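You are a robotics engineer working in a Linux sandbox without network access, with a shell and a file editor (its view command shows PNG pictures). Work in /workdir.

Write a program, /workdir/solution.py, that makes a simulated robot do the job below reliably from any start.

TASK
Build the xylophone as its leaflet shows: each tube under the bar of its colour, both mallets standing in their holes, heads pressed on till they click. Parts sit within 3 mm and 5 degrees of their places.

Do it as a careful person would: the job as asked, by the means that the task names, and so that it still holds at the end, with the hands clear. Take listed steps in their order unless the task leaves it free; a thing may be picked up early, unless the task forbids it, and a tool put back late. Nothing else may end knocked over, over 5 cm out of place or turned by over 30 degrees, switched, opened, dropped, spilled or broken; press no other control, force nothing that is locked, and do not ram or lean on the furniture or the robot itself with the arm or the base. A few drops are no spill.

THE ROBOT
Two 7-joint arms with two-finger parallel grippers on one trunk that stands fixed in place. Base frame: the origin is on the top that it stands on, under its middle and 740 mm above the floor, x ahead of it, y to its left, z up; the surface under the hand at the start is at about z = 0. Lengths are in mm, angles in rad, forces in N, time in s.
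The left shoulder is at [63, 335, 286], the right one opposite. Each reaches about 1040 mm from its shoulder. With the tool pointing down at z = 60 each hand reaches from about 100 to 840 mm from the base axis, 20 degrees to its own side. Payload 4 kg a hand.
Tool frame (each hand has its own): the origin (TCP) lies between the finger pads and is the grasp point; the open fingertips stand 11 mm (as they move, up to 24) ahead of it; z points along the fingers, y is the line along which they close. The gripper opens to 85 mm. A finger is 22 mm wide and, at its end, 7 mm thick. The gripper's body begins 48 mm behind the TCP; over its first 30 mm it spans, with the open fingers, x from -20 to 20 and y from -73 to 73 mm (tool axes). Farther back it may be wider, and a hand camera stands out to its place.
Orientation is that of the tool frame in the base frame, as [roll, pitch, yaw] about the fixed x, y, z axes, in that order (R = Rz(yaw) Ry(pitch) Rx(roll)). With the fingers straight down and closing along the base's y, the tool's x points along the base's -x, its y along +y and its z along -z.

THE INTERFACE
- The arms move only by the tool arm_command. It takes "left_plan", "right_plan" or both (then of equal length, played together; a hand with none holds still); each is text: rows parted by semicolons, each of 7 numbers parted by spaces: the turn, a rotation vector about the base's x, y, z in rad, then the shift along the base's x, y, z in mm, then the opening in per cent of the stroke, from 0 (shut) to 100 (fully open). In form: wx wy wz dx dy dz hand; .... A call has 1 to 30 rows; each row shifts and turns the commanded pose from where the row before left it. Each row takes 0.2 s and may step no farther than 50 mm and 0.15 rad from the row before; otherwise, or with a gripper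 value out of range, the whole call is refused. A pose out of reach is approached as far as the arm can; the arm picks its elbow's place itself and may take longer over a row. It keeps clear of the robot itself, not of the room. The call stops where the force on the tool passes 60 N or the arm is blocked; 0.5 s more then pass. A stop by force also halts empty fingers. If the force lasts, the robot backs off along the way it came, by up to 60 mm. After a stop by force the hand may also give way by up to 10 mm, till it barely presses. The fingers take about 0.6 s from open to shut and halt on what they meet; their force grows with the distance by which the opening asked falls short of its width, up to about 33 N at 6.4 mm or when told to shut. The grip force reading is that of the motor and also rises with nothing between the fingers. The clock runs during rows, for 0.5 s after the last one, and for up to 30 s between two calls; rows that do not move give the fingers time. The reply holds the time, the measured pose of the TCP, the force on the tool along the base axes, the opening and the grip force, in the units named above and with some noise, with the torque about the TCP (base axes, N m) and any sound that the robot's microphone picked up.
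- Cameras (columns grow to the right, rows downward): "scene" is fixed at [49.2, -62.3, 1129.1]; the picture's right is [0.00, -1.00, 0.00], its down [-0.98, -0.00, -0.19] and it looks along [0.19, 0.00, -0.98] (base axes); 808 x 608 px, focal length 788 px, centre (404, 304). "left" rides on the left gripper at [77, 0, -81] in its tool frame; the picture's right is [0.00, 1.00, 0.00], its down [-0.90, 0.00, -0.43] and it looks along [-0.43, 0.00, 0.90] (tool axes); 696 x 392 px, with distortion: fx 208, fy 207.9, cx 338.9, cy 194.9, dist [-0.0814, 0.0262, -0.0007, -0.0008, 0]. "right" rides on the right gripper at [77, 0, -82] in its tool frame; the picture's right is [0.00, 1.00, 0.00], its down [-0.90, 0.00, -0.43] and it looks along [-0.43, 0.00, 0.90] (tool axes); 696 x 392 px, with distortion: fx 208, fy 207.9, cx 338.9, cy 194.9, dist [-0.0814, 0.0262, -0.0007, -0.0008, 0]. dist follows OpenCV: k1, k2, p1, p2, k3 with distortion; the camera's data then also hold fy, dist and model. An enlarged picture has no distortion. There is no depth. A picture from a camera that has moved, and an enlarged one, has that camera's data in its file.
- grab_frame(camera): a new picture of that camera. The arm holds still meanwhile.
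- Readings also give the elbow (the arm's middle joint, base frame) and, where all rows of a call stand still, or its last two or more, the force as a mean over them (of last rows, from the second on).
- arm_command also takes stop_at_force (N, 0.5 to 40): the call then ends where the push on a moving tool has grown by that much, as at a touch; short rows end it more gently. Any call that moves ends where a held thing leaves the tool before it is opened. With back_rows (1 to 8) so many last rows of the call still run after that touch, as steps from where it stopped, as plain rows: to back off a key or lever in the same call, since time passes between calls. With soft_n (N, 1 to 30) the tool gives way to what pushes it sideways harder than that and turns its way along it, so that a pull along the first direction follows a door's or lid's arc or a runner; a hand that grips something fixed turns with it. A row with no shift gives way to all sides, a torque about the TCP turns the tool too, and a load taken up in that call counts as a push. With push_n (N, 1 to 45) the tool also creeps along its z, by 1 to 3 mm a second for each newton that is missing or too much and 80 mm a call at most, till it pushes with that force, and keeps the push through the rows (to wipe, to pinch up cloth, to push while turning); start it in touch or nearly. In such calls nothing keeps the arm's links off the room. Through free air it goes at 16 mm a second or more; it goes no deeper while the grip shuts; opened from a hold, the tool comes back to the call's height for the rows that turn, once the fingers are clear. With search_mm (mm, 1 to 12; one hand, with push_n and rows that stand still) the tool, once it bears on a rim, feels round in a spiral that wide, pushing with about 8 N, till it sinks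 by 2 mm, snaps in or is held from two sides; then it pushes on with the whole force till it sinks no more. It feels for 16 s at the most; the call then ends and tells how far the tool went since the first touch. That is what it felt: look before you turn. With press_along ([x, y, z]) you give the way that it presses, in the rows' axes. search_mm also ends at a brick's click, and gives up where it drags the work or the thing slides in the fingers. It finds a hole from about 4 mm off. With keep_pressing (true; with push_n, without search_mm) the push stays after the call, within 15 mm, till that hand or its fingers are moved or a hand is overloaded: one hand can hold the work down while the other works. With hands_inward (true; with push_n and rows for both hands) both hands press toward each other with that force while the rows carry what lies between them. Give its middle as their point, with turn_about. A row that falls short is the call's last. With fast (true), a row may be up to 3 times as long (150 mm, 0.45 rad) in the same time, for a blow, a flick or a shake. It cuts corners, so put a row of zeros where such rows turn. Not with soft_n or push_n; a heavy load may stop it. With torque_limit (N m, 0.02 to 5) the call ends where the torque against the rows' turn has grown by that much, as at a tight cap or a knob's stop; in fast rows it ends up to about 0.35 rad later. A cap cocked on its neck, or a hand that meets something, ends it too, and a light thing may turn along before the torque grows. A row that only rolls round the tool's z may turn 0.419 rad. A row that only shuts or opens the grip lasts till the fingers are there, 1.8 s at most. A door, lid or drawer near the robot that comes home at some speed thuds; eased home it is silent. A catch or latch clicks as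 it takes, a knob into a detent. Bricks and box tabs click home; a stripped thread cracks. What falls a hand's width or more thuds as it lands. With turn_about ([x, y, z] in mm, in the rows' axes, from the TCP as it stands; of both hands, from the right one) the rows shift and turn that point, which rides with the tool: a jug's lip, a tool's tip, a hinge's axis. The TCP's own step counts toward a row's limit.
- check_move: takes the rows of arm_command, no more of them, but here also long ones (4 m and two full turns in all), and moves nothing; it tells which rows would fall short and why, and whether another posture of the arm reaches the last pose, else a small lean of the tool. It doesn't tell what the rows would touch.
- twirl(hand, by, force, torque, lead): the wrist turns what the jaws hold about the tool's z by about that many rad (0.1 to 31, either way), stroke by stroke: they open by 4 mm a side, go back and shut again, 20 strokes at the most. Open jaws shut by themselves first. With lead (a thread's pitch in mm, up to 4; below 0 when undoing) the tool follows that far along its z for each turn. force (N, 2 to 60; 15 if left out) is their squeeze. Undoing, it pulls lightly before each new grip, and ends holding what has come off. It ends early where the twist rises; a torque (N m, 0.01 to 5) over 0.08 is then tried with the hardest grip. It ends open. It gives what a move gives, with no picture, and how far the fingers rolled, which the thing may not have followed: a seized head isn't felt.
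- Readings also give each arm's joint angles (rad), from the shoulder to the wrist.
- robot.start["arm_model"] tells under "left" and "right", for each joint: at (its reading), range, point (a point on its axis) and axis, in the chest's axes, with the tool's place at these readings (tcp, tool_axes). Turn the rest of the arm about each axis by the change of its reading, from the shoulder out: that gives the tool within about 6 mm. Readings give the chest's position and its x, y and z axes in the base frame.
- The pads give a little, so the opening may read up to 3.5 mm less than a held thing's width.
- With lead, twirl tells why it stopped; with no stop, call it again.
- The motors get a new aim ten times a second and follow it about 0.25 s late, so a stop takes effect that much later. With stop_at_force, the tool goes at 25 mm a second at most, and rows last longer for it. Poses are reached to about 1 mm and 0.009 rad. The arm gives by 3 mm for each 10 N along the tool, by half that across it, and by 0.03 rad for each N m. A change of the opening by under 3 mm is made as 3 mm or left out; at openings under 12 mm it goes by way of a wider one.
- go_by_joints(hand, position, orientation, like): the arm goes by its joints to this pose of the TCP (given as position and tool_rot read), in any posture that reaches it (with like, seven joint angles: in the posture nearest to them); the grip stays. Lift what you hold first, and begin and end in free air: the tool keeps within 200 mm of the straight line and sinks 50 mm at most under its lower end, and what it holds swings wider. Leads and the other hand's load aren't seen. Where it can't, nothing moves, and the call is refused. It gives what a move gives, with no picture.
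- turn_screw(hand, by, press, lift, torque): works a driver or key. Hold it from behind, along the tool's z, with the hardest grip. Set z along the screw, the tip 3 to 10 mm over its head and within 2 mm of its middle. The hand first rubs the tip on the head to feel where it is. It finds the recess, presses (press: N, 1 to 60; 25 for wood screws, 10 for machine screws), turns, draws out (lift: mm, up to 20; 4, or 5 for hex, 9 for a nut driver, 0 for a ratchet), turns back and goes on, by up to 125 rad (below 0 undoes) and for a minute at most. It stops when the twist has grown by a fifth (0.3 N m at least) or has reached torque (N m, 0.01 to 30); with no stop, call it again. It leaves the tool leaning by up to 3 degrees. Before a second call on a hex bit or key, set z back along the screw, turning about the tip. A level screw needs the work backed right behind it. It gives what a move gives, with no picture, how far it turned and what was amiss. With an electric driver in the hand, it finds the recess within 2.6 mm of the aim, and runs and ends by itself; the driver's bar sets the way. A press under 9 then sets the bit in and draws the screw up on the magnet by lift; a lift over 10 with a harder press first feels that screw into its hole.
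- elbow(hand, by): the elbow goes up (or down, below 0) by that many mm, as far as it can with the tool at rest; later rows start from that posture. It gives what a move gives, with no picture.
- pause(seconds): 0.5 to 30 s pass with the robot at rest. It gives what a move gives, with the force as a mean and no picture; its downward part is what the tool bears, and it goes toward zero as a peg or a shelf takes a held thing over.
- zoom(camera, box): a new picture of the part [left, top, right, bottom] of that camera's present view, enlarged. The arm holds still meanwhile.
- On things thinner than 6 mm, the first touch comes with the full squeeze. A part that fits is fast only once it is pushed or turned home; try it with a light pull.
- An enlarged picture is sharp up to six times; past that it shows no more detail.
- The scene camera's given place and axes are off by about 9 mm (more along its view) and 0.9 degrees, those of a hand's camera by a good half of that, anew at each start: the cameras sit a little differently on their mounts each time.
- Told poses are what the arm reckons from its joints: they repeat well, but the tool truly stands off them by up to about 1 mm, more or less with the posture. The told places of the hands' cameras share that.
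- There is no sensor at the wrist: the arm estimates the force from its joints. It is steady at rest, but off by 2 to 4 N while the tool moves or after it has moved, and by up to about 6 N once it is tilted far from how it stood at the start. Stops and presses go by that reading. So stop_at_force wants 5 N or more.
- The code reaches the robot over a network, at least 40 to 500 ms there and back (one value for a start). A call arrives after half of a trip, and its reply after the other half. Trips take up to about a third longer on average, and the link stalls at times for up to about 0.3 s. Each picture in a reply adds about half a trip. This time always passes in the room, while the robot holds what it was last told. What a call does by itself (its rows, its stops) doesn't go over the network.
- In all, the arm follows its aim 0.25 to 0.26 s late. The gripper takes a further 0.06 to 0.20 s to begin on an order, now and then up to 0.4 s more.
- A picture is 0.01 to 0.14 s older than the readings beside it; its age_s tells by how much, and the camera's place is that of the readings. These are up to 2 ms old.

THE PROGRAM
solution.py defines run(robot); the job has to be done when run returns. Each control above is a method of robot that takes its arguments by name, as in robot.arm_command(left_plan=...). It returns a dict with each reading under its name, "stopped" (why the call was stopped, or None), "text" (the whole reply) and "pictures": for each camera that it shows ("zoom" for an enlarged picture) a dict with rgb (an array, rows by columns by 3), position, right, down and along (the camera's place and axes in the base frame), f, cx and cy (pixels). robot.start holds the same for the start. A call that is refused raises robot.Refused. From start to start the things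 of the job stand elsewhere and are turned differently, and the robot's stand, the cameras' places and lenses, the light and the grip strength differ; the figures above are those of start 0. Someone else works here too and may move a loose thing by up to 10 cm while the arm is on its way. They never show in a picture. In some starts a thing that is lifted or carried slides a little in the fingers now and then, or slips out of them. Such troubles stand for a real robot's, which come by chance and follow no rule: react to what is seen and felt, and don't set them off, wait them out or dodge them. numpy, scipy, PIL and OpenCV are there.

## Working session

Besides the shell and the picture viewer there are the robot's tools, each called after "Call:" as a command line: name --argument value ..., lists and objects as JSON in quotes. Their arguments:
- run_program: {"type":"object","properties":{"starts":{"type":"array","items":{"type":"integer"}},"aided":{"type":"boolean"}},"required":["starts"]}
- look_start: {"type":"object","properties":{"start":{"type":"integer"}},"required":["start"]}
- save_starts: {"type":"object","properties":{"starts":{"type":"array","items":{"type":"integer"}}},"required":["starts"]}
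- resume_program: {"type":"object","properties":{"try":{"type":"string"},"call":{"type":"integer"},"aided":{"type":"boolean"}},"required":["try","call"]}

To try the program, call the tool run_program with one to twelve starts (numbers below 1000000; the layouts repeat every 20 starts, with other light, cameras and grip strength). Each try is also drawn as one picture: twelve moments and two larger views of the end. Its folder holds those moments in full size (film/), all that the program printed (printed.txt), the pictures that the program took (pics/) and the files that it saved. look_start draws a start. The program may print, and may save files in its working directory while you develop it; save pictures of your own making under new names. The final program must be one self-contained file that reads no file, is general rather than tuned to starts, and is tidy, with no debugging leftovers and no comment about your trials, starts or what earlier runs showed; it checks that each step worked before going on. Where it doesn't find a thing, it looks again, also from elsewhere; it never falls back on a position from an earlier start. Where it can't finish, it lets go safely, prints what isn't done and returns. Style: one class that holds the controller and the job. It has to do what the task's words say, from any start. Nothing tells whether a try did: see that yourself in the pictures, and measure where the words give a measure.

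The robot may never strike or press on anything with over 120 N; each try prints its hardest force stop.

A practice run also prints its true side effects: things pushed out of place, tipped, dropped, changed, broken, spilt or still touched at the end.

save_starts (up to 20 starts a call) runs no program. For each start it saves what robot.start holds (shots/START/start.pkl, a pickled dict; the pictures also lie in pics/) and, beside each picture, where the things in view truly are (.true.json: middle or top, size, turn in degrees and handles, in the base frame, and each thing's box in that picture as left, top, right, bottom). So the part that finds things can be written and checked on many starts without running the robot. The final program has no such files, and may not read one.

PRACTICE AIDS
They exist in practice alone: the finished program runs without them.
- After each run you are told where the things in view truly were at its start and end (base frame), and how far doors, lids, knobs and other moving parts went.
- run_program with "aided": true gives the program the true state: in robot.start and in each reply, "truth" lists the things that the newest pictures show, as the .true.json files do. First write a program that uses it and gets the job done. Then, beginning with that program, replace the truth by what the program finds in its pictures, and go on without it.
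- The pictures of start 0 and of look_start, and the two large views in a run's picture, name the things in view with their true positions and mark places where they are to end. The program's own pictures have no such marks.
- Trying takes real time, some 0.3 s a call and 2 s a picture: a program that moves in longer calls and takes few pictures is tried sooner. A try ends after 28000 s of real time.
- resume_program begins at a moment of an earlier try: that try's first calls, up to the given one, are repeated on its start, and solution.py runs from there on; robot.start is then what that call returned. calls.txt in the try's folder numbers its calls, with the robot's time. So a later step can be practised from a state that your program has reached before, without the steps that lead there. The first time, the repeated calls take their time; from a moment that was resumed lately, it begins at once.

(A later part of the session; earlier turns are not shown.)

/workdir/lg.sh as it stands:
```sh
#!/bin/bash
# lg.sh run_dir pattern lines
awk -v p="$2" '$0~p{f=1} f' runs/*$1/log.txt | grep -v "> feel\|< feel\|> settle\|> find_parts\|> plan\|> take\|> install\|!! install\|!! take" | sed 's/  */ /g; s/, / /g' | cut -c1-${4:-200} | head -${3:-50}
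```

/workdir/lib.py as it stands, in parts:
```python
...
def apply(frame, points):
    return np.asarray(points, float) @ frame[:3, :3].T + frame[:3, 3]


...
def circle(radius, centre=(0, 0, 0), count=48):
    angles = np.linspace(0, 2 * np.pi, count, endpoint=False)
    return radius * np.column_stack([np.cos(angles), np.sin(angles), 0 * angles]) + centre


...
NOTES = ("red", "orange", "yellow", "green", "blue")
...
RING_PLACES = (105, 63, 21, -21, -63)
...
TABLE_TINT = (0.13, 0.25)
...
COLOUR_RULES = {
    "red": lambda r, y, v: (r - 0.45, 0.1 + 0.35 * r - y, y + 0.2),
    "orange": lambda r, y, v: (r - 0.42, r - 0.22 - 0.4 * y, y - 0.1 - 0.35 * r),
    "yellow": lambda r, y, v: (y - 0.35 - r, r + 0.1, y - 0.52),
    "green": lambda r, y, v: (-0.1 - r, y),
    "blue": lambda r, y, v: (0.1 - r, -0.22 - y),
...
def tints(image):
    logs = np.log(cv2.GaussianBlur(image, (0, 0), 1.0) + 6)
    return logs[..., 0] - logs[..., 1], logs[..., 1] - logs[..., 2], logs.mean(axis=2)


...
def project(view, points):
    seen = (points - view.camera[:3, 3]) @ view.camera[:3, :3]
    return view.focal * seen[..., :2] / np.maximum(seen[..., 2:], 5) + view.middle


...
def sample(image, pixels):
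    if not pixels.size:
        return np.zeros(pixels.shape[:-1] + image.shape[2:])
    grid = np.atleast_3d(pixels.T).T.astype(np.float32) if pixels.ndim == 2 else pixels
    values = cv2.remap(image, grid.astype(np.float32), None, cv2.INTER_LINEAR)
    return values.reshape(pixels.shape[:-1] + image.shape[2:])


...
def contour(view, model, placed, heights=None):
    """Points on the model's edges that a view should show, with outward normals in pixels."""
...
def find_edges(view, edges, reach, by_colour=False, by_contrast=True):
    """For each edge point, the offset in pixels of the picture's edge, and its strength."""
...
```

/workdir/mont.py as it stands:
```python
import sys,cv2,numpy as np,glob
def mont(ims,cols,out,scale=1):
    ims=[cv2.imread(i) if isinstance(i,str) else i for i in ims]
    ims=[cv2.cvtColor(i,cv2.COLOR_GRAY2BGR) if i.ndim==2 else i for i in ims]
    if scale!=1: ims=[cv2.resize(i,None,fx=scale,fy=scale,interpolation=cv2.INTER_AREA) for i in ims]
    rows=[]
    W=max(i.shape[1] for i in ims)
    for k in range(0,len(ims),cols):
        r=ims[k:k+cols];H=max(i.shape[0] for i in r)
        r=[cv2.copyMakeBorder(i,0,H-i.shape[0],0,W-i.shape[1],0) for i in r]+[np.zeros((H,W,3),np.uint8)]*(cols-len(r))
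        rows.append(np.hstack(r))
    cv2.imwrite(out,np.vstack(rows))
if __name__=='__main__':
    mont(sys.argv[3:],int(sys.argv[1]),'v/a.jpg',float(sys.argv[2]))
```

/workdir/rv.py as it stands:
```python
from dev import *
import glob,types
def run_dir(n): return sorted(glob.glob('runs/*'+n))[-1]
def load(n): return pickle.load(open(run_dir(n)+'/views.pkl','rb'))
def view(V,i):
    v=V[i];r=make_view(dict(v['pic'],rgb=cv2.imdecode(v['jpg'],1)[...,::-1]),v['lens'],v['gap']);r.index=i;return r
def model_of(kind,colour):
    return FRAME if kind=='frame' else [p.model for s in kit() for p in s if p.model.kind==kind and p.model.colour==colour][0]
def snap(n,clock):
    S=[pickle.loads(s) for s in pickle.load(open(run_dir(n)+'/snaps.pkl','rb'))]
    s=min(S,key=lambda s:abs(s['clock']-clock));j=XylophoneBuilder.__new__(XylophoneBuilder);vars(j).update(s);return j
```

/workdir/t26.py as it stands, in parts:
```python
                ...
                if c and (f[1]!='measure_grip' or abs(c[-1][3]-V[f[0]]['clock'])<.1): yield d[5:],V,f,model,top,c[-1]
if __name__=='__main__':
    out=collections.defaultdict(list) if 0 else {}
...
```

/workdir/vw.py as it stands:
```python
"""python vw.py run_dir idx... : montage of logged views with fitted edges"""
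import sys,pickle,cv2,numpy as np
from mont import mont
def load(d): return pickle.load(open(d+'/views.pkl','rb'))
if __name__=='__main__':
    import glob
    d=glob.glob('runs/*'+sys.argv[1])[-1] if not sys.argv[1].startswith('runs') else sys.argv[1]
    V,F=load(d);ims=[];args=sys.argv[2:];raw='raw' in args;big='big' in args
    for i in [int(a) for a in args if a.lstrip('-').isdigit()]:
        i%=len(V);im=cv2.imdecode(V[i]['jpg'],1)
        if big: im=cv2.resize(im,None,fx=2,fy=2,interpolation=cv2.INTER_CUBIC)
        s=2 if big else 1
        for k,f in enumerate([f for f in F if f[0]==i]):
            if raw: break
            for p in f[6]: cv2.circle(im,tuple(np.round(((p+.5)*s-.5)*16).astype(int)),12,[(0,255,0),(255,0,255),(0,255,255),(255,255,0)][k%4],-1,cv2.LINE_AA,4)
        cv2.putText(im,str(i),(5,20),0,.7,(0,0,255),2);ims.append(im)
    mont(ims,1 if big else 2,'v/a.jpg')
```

```bash
cd /workdir; ./lg.sh 019_start221 "^ 497.6" 130 200 | grep -v measure_grip; python vw.py 019_start221 72 73 82 76
```

```text
 497.6 TRUE orange-dot bar [379.0 54.0 104.0] -90.0 0
 497.6 < enter True
 497.6 > let_go 34.00
 497.6 #293 arm l 1 [457.2 54.1 126.3] F [-0.3 -1.4 0.0] gap 34.0 q 0.2 0.7 -0.7 1.6 0.5 1.0 -1.1 
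 498.9 #294 arm l 4 [457.4 54.4 151.8] F [0.6 -1.8 -0.7] gap 34.0 q 0.2 0.7 -0.7 1.6 0.5 1.1 -1.0 
 500.4 #295 arm l 4 [457.4 54.2 221.7] F [-0.3 0.1 -1.5] gap 34.0 q 0.2 0.6 -0.8 1.5 0.4 1.2 -1.0 
 501.8 TRUE orange-dot bar [379.0 54.0 100.0] -90.0 0
 501.8 fit follow_frame frame view82 at [378.5 -9. 0.2] d [0. 0. 0.] [-0.1 0.1 0.2] agree 0.89 0.15
 501.8 > sits orange bar [view82]
 501.8 fit sits bar view82 at [379. 54.7 93.7] d [-0.003 -0.001 0.003] [ 0.1 0.8 -0.3] agree 0.54 0.94
 501.8 < sits False
 501.8 !! insert RuntimeError('the orange bar does not sit')
 501.8 > look_for orange bar
 501.8 #297 arm l 1 [457.5 54.3 221.6] F [-0.2 0.2 -1.1] gap 85.2 q 0.2 0.6 -0.8 1.5 0.4 1.2 -1.0 
 503.6 > travel <405.9 31.0 322.8|-41 0>
 503.6 #299 arm l 11 [406.5 31.0 322.5] F [0.3 -0.3 -1.5] gap 85.2 q 0.1 0.5 -1.0 1.3 0.4 1.5 -0.4 
 506.7 > travel <388.5 88.1 322.8|73 0>
 506.7 #302 arm l 21 [388.9 88.7 321.6] F [1.1 -0.6 1.1] gap 85.2 q 0.2 0.3 -0.6 1.5 0.2 1.4 -2.1 
 511.9 > travel <346.7 38.9 322.8|-155 0>
 511.9 #305 arm l 30 [351.4 42.5 321.3] F [1.1 -0.5 -0.7] gap 85.2 q -0.1 0.6 -1.5 1.5 0.6 1.6 0.9 
 518.9 #306 arm l 5 [347.3 38.2 321.3] F [0.2 0.8 -1.2] gap 85.2 q -0.0 0.7 -1.6 1.5 0.7 1.6 1.2 
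 520.5 > sits orange bar [view83]
 520.5 fit sits bar view83 at [379.2 54.4 96.6] d [ 0.005 -0.008 0.001] [0.3 0.5 2.6] agree 0.57 0.96
 520.5 < sits False
 520.5 > sits orange bar [view84]
 520.5 fit sits bar view84 at [378.7 54. 93.3] d [-0.001 0.008 0.001] [-0.1 0.1 -0.7] agree 0.75 0.91
 520.5 < sits False
 520.5 > sits orange bar [view85]
 520.5 fit sits bar view85 at [378.9 54.3 95.9] d [0.004 0.003 0.002] [0. 0.4 1.9] agree 0.40 0.92
 520.5 < sits False
 520.5 > sits orange bar [view83,view84,view85]
 520.5 fit sits bar view85 at [379. 54.7 95.1] d [0.007 0.003 0.003] [0.1 0.7 1.1] agree 0.39 0.92
 520.5 < sits False
 520.5 < find_parts [red bar,second head,first head]
 520.5 > find_fallen orange bar [view83,view84,view85] [378.863 53.922 94. ]
 520.5 > choose [orange bar,red bar]
 520.5 < plan {hand=left take={tool=<463.0 54.2 124.3|0 20> width=28.00 gap=40.00 room=7.30 cost=7.32} leave={tool=<532.2 280.9 29.2|0 20> goal=<448.5 280.9 12.0|0 0> drop=0 cost=12.00} cost=20.83}
 520.5 < plan {hand=left take={tool=<211.8 -53.9 29.2|-90 20> width=28.00 gap=48.00 room=0.00 cost=0.01} leave={tool=<289.9 96.4 123.2|179 20> goal=<379.1 95.9 94.0|0 57> drop=6 cost=2.94} cost=4.54}
 520.5 < choose red bar
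 520.5 < plan {hand=left take={tool=<211.8 -53.9 29.2|-90 20> width=28.00 gap=48.00 room=0.00 cost=0.01} leave={tool=<289.9 96.4 123.2|179 20> goal=<379.1 95.9 94.0|0 57> drop=6 cost=2.94} cost=4.54}
 520.5 > travel <211.8 -53.9 149.2|-90 20>
 520.5 #309 arm l 17 [212.1 -54.3 147.9] F [1.2 0.3 -0.2] gap 85.2 q 0.8 0.8 -0.9 1.5 0.6 1.5 -0.2 
 536.9 < find_parts [red bar]
 536.9 #311 arm l 6 [214.0 -54.0 57.9] F [1.9 1.3 -0.4] gap 48.4 q 0.8 1.0 -0.8 1.6 0.7 1.3 -0.3 
 539.1 fit confirm bar view87 at [214.9 34.1 0.2] d [-0. 0. 0.] [-0.1 -1.1 0.2] agree 0.92 0.92
 539.1 #313 arm l 7 {'stop_at_force': 8.0} [213.8 -55.3 28.9] F [0.9 0.4 -0.1] gap 48.4 q 0.8 1.0 -0.8 1.6 0.7 1.2 -0.3 
 541.3 fit confirm bar view88 at [214.6 34.6 0.1] d [ 0. 0. -0.001] [-0.3 0.5 0.1] agree 0.98 0.71
 541.3 #315 arm l 1 [213.7 -55.3 28.9] F [1.1 0.3 -0.1] gap 28.0 q 0.8 1.0 -0.8 1.6 0.7 1.2 -0.3 
 543.1 #316 arm l 4 [213.9 -55.7 69.1] F [-0.4 1.6 1.0] gap 28.0 q 0.8 1.0 -0.8 1.6 0.7 1.3 -0.3 
 544.5 < take {hand=left take={tool=<213.8 -53.9 29.2|-90 19> width=28.00 gap=48.00 room=0.00 cost=0.01} leave={tool=<289.9 96.4 123.2|179 20> goal=<379.1 95.9 94.0|0 57> drop=6 cost=2.94} cost=4.54}
 544.5 > insert red bar
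 544.5 > travel <289.2 96.4 196.9|179 19>
 544.5 #318 arm l 20 [289.3 96.8 196.6] F [0.2 0.5 -2.3] gap 28.0 q -0.0 0.6 -1.6 2.2 1.0 1.2 1.1 
 549.3 TRUE red-dot bar [379.0 97.0 175.0] -90.0 0
 549.3 fit follow_frame frame view89 at [378.5 -9.1 0. ] d [0. 0. 0.] [0. 0. 0.] agree 0.00 0.00
 549.3 #320 arm l 3 [287.4 95.9 161.1] F [0.4 0.0 -2.8] gap 28.0 q 0.0 0.6 -1.5 2.3 1.1 1.1 0.9 
 550.9 TRUE red-dot bar [377.0 95.0 138.0] -90.0 1
 550.9 fit follow_frame frame view90 at [378.5 -9.1 0. ] d [0. 0. 0.] [0. 0. 0.] agree 0.00 0.00
 550.9 > enter red bar <288.4 95.4 143.1|179 19> 6
 550.9 #322 arm l 2 [288.6 95.5 146.5] F [1.0 -0.1 -1.4] gap 28.0 q 0.1 0.7 -1.4 2.3 1.2 1.1 0.9 
 552.3 #323 arm l 6 {'stop_at_force': 8.0} [288.5 95.7 136.0] F [0.7 -0.9 -1.4] gap 28.0 q 0.1 0.7 -1.4 2.3 1.2 1.1 0.8 
 554.1 #324 arm l 2 {'stop_at_force': 12.0} [288.7 95.4 131.2] F [1.5 -0.6 -2.4] gap 28.0 q 0.1 0.7 -1.4 2.3 1.2 1.1 0.8 
 555.1 TRUE red-dot bar [378.0 95.0 108.0] -90.0 1
 555.1 < enter True
 555.1 > let_go 34.00
 555.1 #326 arm l 1 [288.6 95.3 130.9] F [1.4 -0.5 -1.9] gap 34.0 q 0.1 0.7 -1.4 2.3 1.2 1.1 0.8 
 556.5 #327 arm l 4 [288.1 95.2 156.4] F [0.3 1.2 -1.4] gap 34.0 q 0.1 0.6 -1.5 2.3 1.2 1.1 0.9 
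 557.9 #328 arm l 4 [287.4 95.3 226.1] F [0.5 0.3 -1.4] gap 34.0 q -0.1 0.6 -1.7 2.2 1.0 1.3 1.1 
 559.3 TRUE red-dot bar [377.0 95.0 100.0] -90.0 0
 559.3 fit follow_frame frame view92 at [377.8 -9.2 -0.4] d [-0. -0. 0.] [-0.7 -0.2 -0.4] agree 0.93 0.10
 559.3 > sits red bar [view92]
 559.3 fit sits bar view92 at [378.9 95.7 92.9] d [-0.001 0.004 -0.001] [-0.1 -0.3 -1.1] agree 0.83 0.93
 559.3 < sits True
 559.3 > choose [orange bar]
 559.3 < plan {hand=left take={tool=<295.8 54.1 125.2|179 19> width=28.00 gap=35.00 room=7.90 cost=8.25} leave={tool=<532.1 280.9 29.2|0 20> goal=<448.5 280.9 12.0|0 0> drop=0 cost=12.00} cost=21.75}
 559.3 < plan {hand=left take={tool=<295.8 54.1 125.2|179 19> width=28.00 gap=35.00 room=7.90 cost=8.25} leave={tool=<532.1 280.9 29.2|0 20> goal=<448.5 280.9 12.0|0 0> drop=0 cost=12.00} cost=21.75}
 559.3 < plan {hand=left take={tool=<295.8 54.1 125.2|179 19> width=28.00 gap=35.00 room=7.90 cost=8.25} leave={tool=<532.1 280.9 29.2|0 20> goal=<448.5 280.9 12.0|0 0> drop=0 cost=12.00} cost=21.75}
 559.3 < choose orange bar
 559.3 < plan {hand=left take={tool=<295.8 54.1 125.2|179 19> width=28.00 gap=35.00 room=7.90 cost=8.25} leave={tool=<532.1 280.9 29.2|0 20> goal=<448.5 280.9 12.0|0 0> drop=0 cost=12.00} cost=21.75}
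 559.3 > travel <295.8 54.1 245.2|179 19>
 559.3 #331 arm l 6 [295.8 54.7 245.6] F [0.2 0.6 -1.6] gap 85.2 q 0.1 0.6 -1.6 2.0 0.9 1.4 1.2 
 567.7 < find_parts []
 567.7 fit confirm bar view93 at [378.8 54.7 107.3] d [-0.001 0.006 -0.003] [-0.5 0. -0.3] agree 0.92 1.00
 567.7 #333 arm l 6 [294.9 54.4 155.1] F [0.2 -1.9 -1.3] gap 35.2 q 0.2 0.7 -1.3 2.2 1.1 1.2 1.0 
 569.8 fit confirm bar view94 at [379.2 54.5 106.8] d [-0. -0.006 0. ] [ 0.4 -0.2 -0.4] agree 0.77 0.79
 569.8 #335 arm l 8 {'stop_at_force': 8.0} [296.1 54.1 124.4] F [0.1 0.2 -1.5] gap 35.2 q 0.3 0.7 -1.3 2.2 1.2 1.2 0.9 
 572.3 fit confirm bar view95 at [378.9 54.5 106.4] d [-0. -0.004 0. ] [-0.3 -0. -0.5] agree 0.43 0.62
 572.3 #337 arm l 1 [296.1 54.0 124.7] F [0.4 -0.2 -0.9] gap 28.0 q 0.3 0.7 -1.3 2.2 1.2 1.2 0.9 
 573.7 #338 arm l 4 [296.4 54.4 165.3] F [-0.2 0.7 -1.6] gap 28.0 q 0.2 0.7 -1.4 2.1 1.1 1.2 1.0 
 575.1 < take {hand=left take={tool=<295.4 54.4 125.5|179 19> width=28.00 gap=35.00 room=7.90 cost=8.25} leave={tool=<532.1 280.9 29.2|0 20> goal=<448.5 280.9 12.0|0 0> drop=0 cost=12.00} cost=21.75}
 575.1 > set_aside orange bar [<448.5 280.9 12.0|0 0>]
 575.1 > travel <531.3 280.9 75.2|0 19>
 575.1 #340 arm l 30 [532.2 281.6 152.5] F [0.8 -1.8 -0.9] gap 28.0 q -0.2 0.9 -0.7 1.2 0.4 1.5 -0.4 
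 581.9 #341 arm l 3 [531.5 282.0 75.7] F [0.7 0.0 -0.8] gap 28.0 q -0.2 1.0 -0.7 1.3 0.5 1.3 -0.4 
 583.1 #342 arm l 11 {'stop_at_force': 8.0} [532.2 280.8 31.3] F [1.6 -0.1 2.5] gap 28.0 q -0.2 1.1 -0.6 1.3 0.5 1.3 -0.4 stopped in row 11 (left hand): 
 586.2 > let_go 40.00
 586.2 #343 arm l 1 [532.2 280.8 31.2] F [1.8 -0.3 2.1] gap 40.0 q -0.2 1.1 -0.6 1.3 0.5 1.3 -0.4 
 587.2 #344 arm l 4 [532.0 281.1 55.9] F [2.9 0.4 1.0] gap 40.0 q -0.2 1.0 -0.6 1.3 0.5 1.3 -0.4 
 588.6 #345 arm l 4 [531.2 281.0 126.0] F [0.0 -0.3 0.3] gap 40.0 q -0.2 0.9 -0.6 1.3 0.4 1.4 -0.4 
 590.0 > look_for orange bar
 590.0 #346 arm l 1 [531.4 281.3 125.7] F [0.3 -0.3 0.4] gap 85.2 q -0.2 0.9 -0.6 1.3 0.4 1.4 -0.4 
 591.2 > travel <483.7 276.7 234.8|-7 0>
 591.2 #348 arm l 7 [483.8 276.9 234.4] F [1.1 -1.8 -0.5] gap 85.2 q -0.4 0.5 -0.8 1.7 0.4 1.2 -0.3 
 593.6 TRUE orange-dot bar [449.0 282.0 6.0] 89.0 0
 593.6 > travel <437.7 314.7 234.8|106 0>
 593.6 #351 arm l 21 [437.3 314.8 234.6] F [1.8 -1.2 1.2] gap 85.2 q -0.3 0.3 -0.4 1.8 0.1 1.1 -2.0 
```

View /workdir/v/a.jpg

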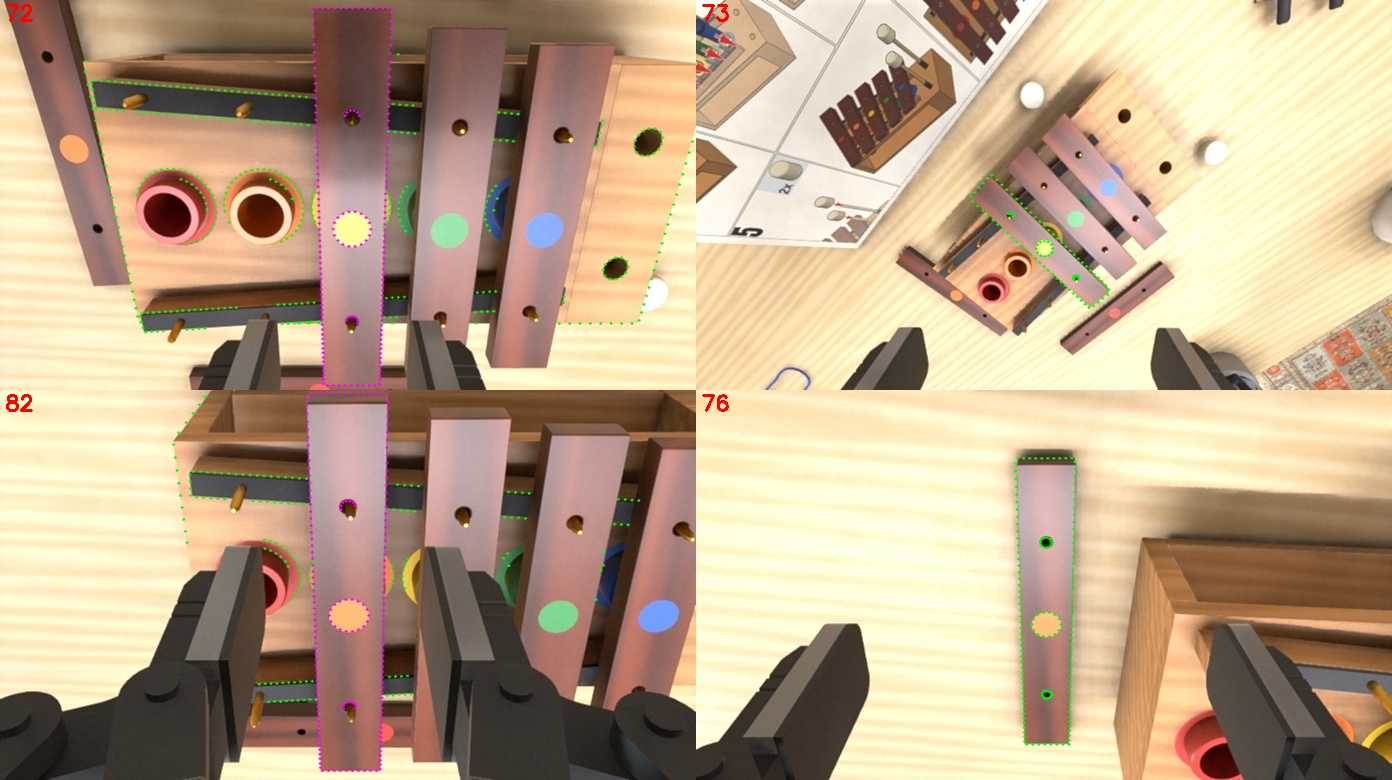

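```bash
cd /workdir; cat dev.py; cat col.py | head -40; ls runs | wc -l; ls runs/*/views.pkl | wc -l; du -sh runs; df -h . | tail -1; ls runs | sed 's/_start.*//' | uniq -c
```

```text
import pickle,sys,time
from lib import *
from mont import mont
np.set_printoptions(precision=3,suppress=True,linewidth=170)
def toolpose(s,h): return pose(s[h+'_position'],Rotation.from_euler('xyz',s[h+'_tool_rot']).as_rotvec())
def campose(p): return pose_from_axes(p['position'],p['right'],p['down'],p['along'])
def bgr(view): return np.clip(view.image[...,::-1],0,255).astype(np.uint8).copy()
def draw(im,view,model,placed,col=(0,255,0),heights=None,s=1):
    e=contour(view,model,placed,heights)
    for p,n in zip(e.pixels,e.normals):
        q=(p+.5)*s-.5
        cv2.circle(im,tuple(np.round(q*16).astype(int)),10,col,-1,cv2.LINE_AA,4)
    return im
def big(view,s): return cv2.resize(bgr(view),None,fx=s,fy=s,interpolation=cv2.INTER_CUBIC)
import pickle,numpy as np,cv2
from mont import mont
np.set_printoptions(precision=2,suppress=True,linewidth=200)
ims=[];hist=np.zeros((400,400,3));cnt=np.zeros((400,400))
for s in (3,4,6,9,14,18):
    st,shots=pickle.load(open(f'runs/008_start{s}/shots.pkl','rb'))
    for h in ('left','right'):
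        Z=[z for a,z in shots if a==h]
        print(s,h,[np.median(z['rgb'].reshape(-1,3),0).astype(int).tolist() for z in Z], np.median(st['pictures'][h]['rgb'].reshape(-1,3),0))
        L=np.log(np.vstack([cv2.blur(z['rgb'],(7,7))[::4,::4].reshape(-1,3) for z in Z])+4.)
        ab=np.c_[L[:,0]-L[:,1],L[:,1]-L[:,2]];m=np.median(ab,0)
        for r in (.15,.1,.06,.06): k=np.linalg.norm(ab-m,axis=1)<r;m=np.median(ab[k],0)
        tab=np.exp(np.median(L[k],0));print('   table',m,tab,k.mean())
        for z in Z:
            im=cv2.GaussianBlur(z['rgb'].astype(np.float32),(0,0),1.2)*np.array([185,162,125])/tab
            g=np.linalg.norm(np.gradient(im,axis=0),axis=2)+np.linalg.norm(np.gradient(im,axis=1),axis=2)
            L=np.log(im+6);a=L[...,0]-L[...,1];b=L[...,1]-L[...,2];k=g<9
            i=np.clip((a[k]+1.8)*100,0,399).astype(int);j=np.clip((2.2-b[k])*100,0,399).astype(int)
            np.add.at(hist,(j,i),im[k]);np.add.at(cnt,(j,i),1)
out=np.clip(hist/np.maximum(cnt,1)[...,None],0,255).astype(np.uint8)[...,::-1].copy();out[cnt<1]=255
d=(np.clip(np.log1p(cnt)/8,0,1)*255).astype(np.uint8);d=cv2.applyColorMap(d,cv2.COLORMAP_JET)
o=[]
for im in (out,d):
    im=cv2.resize(im,None,fx=2,fy=2,interpolation=0)
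    for v in np.arange(-1.5,2.1,.5):
        cv2.line(im,(int((v+1.8)*200),0),(int((v+1.8)*200),800),(128,128,128));cv2.putText(im,'%.1f'%v,(int((v+1.8)*200),12),0,.4,(0,0,255));cv2.line(im,(0,int((2.2-v)*200)),(800,int((2.2-v)*200)),(128,128,128));cv2.putText(im,'%.1f'%v,(0,int((2.2-v)*200)),0,.4,(0,0,255))
    o.append(im[:700])
mont(o,2,'v/a.jpg')
102
80
5.9G	runs
/dev/vda        252G  7.4G   74G  10% /
      1 002
      1 003
      1 004
      1 005
      1 006
      1 007
      6 008
     10 009
      4 010
      4 011
      4 012
      8 013
     12 014
      8 015
     10 016
     10 017
     10 018
     10 019
```

```bash
cd /workdir; cat > t29.py <<'E'
"""collect colour samples at fitted poses"""
from rv import *
out=[]
for d in sorted(glob.glob('runs/01[3-9]_start*')):
    try: V,F=pickle.load(open(d+'/views.pkl','rb'))
    except Exception as e: continue
    done=set()
    for i,who,kind,colour,guess,r,px in F:
        if who not in('confirm','sits','follow_frame','place_frame') or (i,kind) in done or kind=='mark': continue
        done.add((i,kind))
        if not hasattr(V[i]['lens'],'cast'): continue
        v=view(V,i);m=model_of(kind,colour)
        if kind=='frame': 
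            if who!='place_frame': continue
        e=contour(v,m,r)
        if len(e.points)<20: continue
        g,s=find_edges(v,e,4);sh=np.average(s*(abs(g)<2.5),weights=e.weights)
        if sh<(.55 if kind!='frame' else .4): continue
        rr,yy,vv=tints(v.image);v65=np.percentile(vv[::4,::4],65);im=cv2.GaussianBlur(v.image,(0,0),1.0)
        def add(name,pts):
            p=project(v,apply(r,pts));k=sample(v.free,p)>.99
            for c in sample(im,p)[k]: out.append((d[5:],i,name,*c,*v.lens.cast,v65))
        if kind=='bar' and r[2,2]>.95:
            add('dot '+colour,circle(3,(0,0,12),3));L=m.length
            add('rosewood',np.array([(x*L,y,12) for x in(-.42,-.15,.15,.42) for y in(-7,7)]))
        if kind=='tube' and r[2,2]>.95: add('tube '+colour,circle(12.6,(0,0,m.height),6))
        if kind=='head' and r[2,2]>.95: add('white',circle(5,(0,0,23),4))
        if kind=='stick': add('black',np.array([(0,0,z) for z in ((50,60) if r[2,2]>.9 else (15,35,55))]))
        if kind=='frame':
            for c,y in zip(NOTES,RING_PLACES): add('ring '+c,circle(16.8,(0,y,76),6))
            add('beech',np.array([(x,y,76) for x in(-28,28) for y in(84,42,0,-42,-95)]))
    print(d,len(out),flush=True)
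pickle.dump(out,open('colours.pkl','wb'))
E
time python t29.py | tail -3
```

```text
runs/019_start227 23309
runs/019_start228 23697
runs/019_start229 24138
real	1m54.182s
user	1m48.263s
sys	0m5.504s
```

```bash
cd /workdir; cat > t30.py <<'E'
from dev import *
import collections
S=pickle.load(open('colours.pkl','rb'))
names=np.array([s[2] for s in S]);A=np.array([s[3:] for s in S],float);runs=np.array([s[0] for s in S])
rgb=A[:,:3];L=np.log(rgb+6);r=L[:,0]-L[:,1]-A[:,3];y=L[:,1]-L[:,2]-A[:,4];v=L.mean(1)-A[:,5]
if __name__=='__main__':
    for n in sorted(set(names)):
        k=names==n;c=n.split()[-1];t=np.min(COLOUR_RULES[c](r[k],y[k],v[k]),axis=0)
        bad=collections.Counter(runs[k][t<0]).most_common(4)
        print(n.ljust(12),k.sum(),'fail %.3f'%(t<0).mean(),'r',np.percentile(r[k],[1,50,99]).round(2),'y',np.percentile(y[k],[1,50,99]).round(2),'v',np.percentile(v[k],[1,50,99]).round(2),[(a[:3]+a[9:],b) for a,b in bad])
    ims=[]
    for sel in (('dot','rosewood'),('tube','white','black'),('ring','beech')):
        im=np.full((700,700,3),255,np.uint8)
        P=lambda a,b:(int((a+.8)*320),int((1.3-b)*320))
        for t in np.arange(-.8,1.4,.2):
            cv2.line(im,P(t,-2),P(t,2),(220,220,220));cv2.line(im,P(-2,t),P(2,t),(220,220,220));cv2.putText(im,'%.1f'%t,(P(t,0)[0],12),0,.35,(0,0,0));cv2.putText(im,'%.1f'%t,(0,P(0,t)[1]),0,.35,(0,0,0))
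        cols=dict(red=(0,0,255),orange=(0,140,255),yellow=(0,210,210),green=(0,180,0),blue=(255,0,0),rosewood=(120,0,120),beech=(90,120,150),white=(160,160,160),black=(0,0,0))
        for i in np.random.permutation(len(S)):
            if names[i].startswith(sel): cv2.circle(im,P(r[i],y[i]),1,cols[names[i].split()[-1]],-1)
        cv2.circle(im,P(*TABLE_TINT),5,(0,0,0),1);ims.append(im)
    cv2.imwrite('v/a.jpg',np.hstack(ims))
E
python t30.py
```

```text
beech        1240 fail 0.070 r [0.14 0.28 0.44] y [0.07 0.33 0.42] v [-1.15 -0.24 -0.03] [('018218', 24), ('018206', 20), ('019225', 11), ('019220', 9)]
black        1340 fail 0.051 r [-0.03  0.02  0.24] y [-0.06  0.01  0.28] v [-2.06 -1.04 -0.71] [('019226', 21), ('019224', 17), ('019223', 10), ('019222', 6)]
dot blue     645 fail 0.003 r [-0.46 -0.25 -0.16] y [-0.55 -0.42 -0.24] v [-0.91 -0.36  0.27] [('017201', 2)]
dot green    572 fail 0.003 r [-0.69 -0.5  -0.34] y [0.28 0.41 0.56] v [-1.11 -0.36  0.08] [('017215', 2)]
dot orange   699 fail 0.066 r [0.26 0.57 0.7 ] y [0.09 0.56 0.93] v [-1.05 -0.22  0.46] [('019221', 28), ('017219', 12), ('014154', 4), ('017203', 1)]
dot red      628 fail 0.019 r [0.3  0.73 1.02] y [0.   0.05 0.2 ] v [-1.01 -0.37  0.11] [('017201', 6), ('014141', 3), ('016191', 3)]
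dot yellow   654 fail 0.008 r [0.01 0.17 0.21] y [0.53 0.82 1.2 ] v [-0.55 -0.13  0.35] [('019221', 3), ('017210', 2)]
ring blue    756 fail 0.284 r [-0.28 -0.1   0.47] y [-0.48 -0.35  0.47] v [-1.21 -0.33 -0.09] [('018218', 23), ('018206', 19), ('019225', 13), ('019220', 9)]
ring green   756 fail 0.269 r [-0.58 -0.36  0.44] y [0.08 0.47 0.59] v [-1.25 -0.42 -0.11] [('018206', 22), ('018218', 18), ('019225', 12), ('016187', 11)]
ring orange  732 fail 0.232 r [0.21 0.54 0.64] y [0.15 0.6  0.82] v [-1.61 -0.26 -0.08] [('018206', 18), ('018218', 10), ('019225', 10), ('019220', 9)]
ring red     660 fail 0.176 r [0.07 0.85 1.01] y [0.06 0.14 0.56] v [-1.4  -0.46 -0.09] [('018206', 16), ('019220', 11), ('018218', 9), ('016183', 5)]
ring yellow  756 fail 0.194 r [0.13 0.19 0.43] y [0.06 0.91 1.23] v [-1.08 -0.13  0.04] [('018206', 17), ('018218', 16), ('016187', 11), ('019220', 8)]
rosewood     8062 fail 0.011 r [0.14 0.38 0.63] y [0.02 0.14 0.41] v [-1.68 -0.63  0.05] [('019221', 24), ('017215', 12), ('016183', 8), ('013136', 7)]
tube blue    1315 fail 0.045 r [-0.47 -0.21  0.36] y [-0.57 -0.38  0.47] v [-1.13 -0.26  0.2 ] [('018214', 33), ('018204', 16), ('018209', 4), ('014149', 3)]
tube green   1201 fail 0.006 r [-0.77 -0.45 -0.24] y [0.2  0.36 0.6 ] v [-0.98 -0.32  0.14] [('013134', 6), ('019223', 1)]
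tube orange  1189 fail 0.070 r [0.38 0.53 0.67] y [0.24 0.46 0.93] v [-0.78 -0.24  0.23] [('019221', 10), ('016197', 6), ('018214', 6), ('013130', 5)]
tube red     1194 fail 0.029 r [0.09 0.71 1.09] y [-0.06  0.05  0.23] v [-1.18 -0.42  0.21] [('013136', 12), ('015176', 12), ('017216', 6), ('013130', 1)]
tube yellow  1198 fail 0.031 r [0.11 0.18 0.26] y [0.47 0.82 1.57] v [-0.82 -0.13  0.37] [('016181', 6), ('018218', 6), ('019221', 6), ('018214', 4)]
white        541 fail 0.011 r [-0.01  0.03  0.07] y [0.03 0.09 0.16] v [-0.41  0.23  0.78] [('017210', 2), ('019225', 2), ('013130', 1), ('018218', 1)]
```

View /workdir/v/a.jpg

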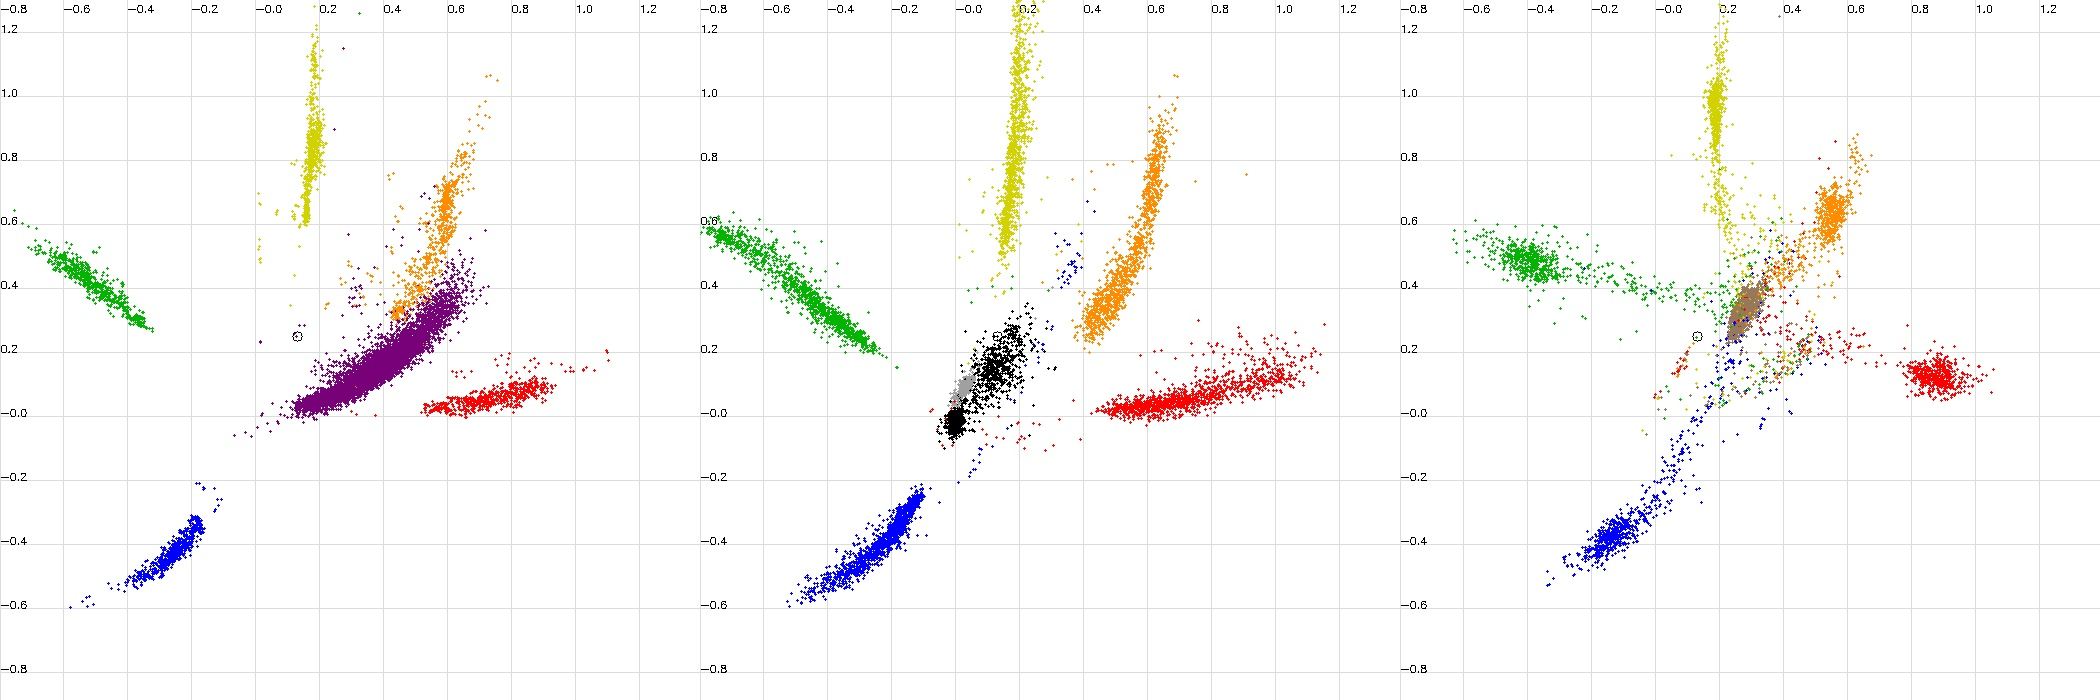

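```bash
cd /workdir; cat > t31.py <<'E'
from t30 import *
for run in sorted(set(runs)):
    k=runs==run;cs=np.unique(A[k,3:5],axis=0);cl=(rgb[k].max(1)>247)
    if cl.mean()>.02: print(run,'clip %.2f'%cl.mean(),cs.round(2).tolist(),'v65',np.exp(np.percentile(A[k,5],[5,50,95])).round(),collections.Counter(names[k][cl]).most_common(6))
for n in ('dot orange','dot yellow','dot red','tube orange','rosewood','beech'):
    k=(names==n)&(rgb.max(1)>240);t=np.min(COLOUR_RULES[n.split()[-1]](r,y,v),axis=0)
    print(n,k.sum())
    for i in np.where(k)[0][np.argsort(t[k])][:18:3]: print('   ',runs[i],S[i][1],rgb[i].round(),'r %.2f y %.2f v %.2f'%(r[i],y[i],v[i]),'t %.2f'%t[i])
E
python t31.py
```

```text
014_start154 clip 0.08 [[-0.0, -0.04]] v65 [ 99. 167. 189.] [(np.str_('dot orange'), 8), (np.str_('dot yellow'), 6), (np.str_('tube orange'), 3)]
015_start173 clip 0.03 [[0.04, 0.02], [0.05, 0.04]] v65 [125. 161. 185.] [(np.str_('dot orange'), 4), (np.str_('dot yellow'), 3)]
016_start187 clip 0.04 [[0.06, 0.07], [0.07, 0.06]] v65 [111. 144. 174.] [(np.str_('ring orange'), 6), (np.str_('ring yellow'), 6), (np.str_('tube yellow'), 5)]
017_start200 clip 0.02 [[0.02, 0.03], [0.05, 0.03]] v65 [101. 155. 181.] [(np.str_('ring yellow'), 3), (np.str_('dot orange'), 3), (np.str_('ring orange'), 2), (np.str_('tube orange'), 2)]
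017_start201 clip 0.03 [[0.01, 0.01], [0.02, 0.01]] v65 [108. 149. 181.] [(np.str_('ring orange'), 6), (np.str_('ring yellow'), 6)]
018_start214 clip 0.07 [[-0.02, -0.03], [-0.01, -0.02]] v65 [129. 175. 200.] [(np.str_('ring orange'), 6), (np.str_('ring yellow'), 6), (np.str_('tube orange'), 6)]
019_start221 clip 0.21 [[-0.01, -0.03], [-0.0, -0.04]] v65 [165. 208. 237.] [(np.str_('dot orange'), 18), (np.str_('tube yellow'), 12), (np.str_('tube orange'), 12), (np.str_('dot yellow'), 12), (np.str_('ring orange'), 6), (np.str_('ring yellow'), 6)]
019_start225 clip 0.05 [[0.01, 0.05], [0.05, 0.07]] v65 [119. 159. 191.] [(np.str_('ring orange'), 9), (np.str_('ring yellow'), 9), (np.str_('tube yellow'), 4), (np.str_('tube orange'), 2), (np.str_('white'), 1)]
dot orange 41
    019_start221 83 [254. 206. 151.] r 0.22 y 0.34 v -0.10 t -0.20
    019_start221 76 [254. 196. 130.] r 0.26 y 0.43 v -0.20 t -0.16
    019_start221 82 [255. 192. 122.] r 0.29 y 0.47 v 0.11 t -0.13
    019_start221 85 [255. 168.  79.] r 0.41 y 0.75 v -0.41 t -0.11
    019_start221 84 [253. 177. 118.] r 0.36 y 0.42 v -0.23 t -0.06
    019_start221 77 [253. 164.  88.] r 0.43 y 0.62 v -0.10 t -0.03
dot yellow 33
    019_start221 72 [255. 254. 160.] r 0.01 y 0.48 v 0.17 t -0.04
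    019_start221 73 [253. 254. 154.] r 0.01 y 0.52 v -0.06 t 0.00
    019_start224 65 [243. 212. 115.] r 0.16 y 0.61 v 0.22 t 0.09
    019_start224 65 [244. 213. 114.] r 0.16 y 0.63 v 0.22 t 0.11
    019_start221 74 [254. 254. 133.] r 0.01 y 0.66 v -0.13 t 0.11
    019_start221 74 [255. 254. 133.] r 0.02 y 0.66 v -0.13 t 0.12
dot red 6
    019_start221 88 [254. 111. 103.] r 0.81 y 0.11 v -0.24 t 0.28
    019_start221 87 [247.  95.  89.] r 0.94 y 0.10 v -0.41 t 0.30
tube orange 53
    019_start221 32 [253. 176.  84.] r 0.36 y 0.74 v -0.31 t -0.15
    019_start221 33 [250. 182. 117.] r 0.32 y 0.46 v -0.17 t -0.10
    019_start221 32 [252. 163.  80.] r 0.43 y 0.71 v -0.35 t -0.07
    014_start154 47 [254. 172. 134.] r 0.38 y 0.28 v 0.20 t -0.04
    016_start193 37 [243. 161. 114.] r 0.39 y 0.28 v 0.21 t -0.03
    018_start214 33 [254. 170. 117.] r 0.40 y 0.38 v 0.17 t -0.02
rosewood 2
    019_start221 108 [254. 253. 206.] r 0.02 y 0.23 v 0.06 t -0.20
beech 2
    019_start221 13 [254. 205. 155.] r 0.22 y 0.31 v -0.06 t -0.01
```

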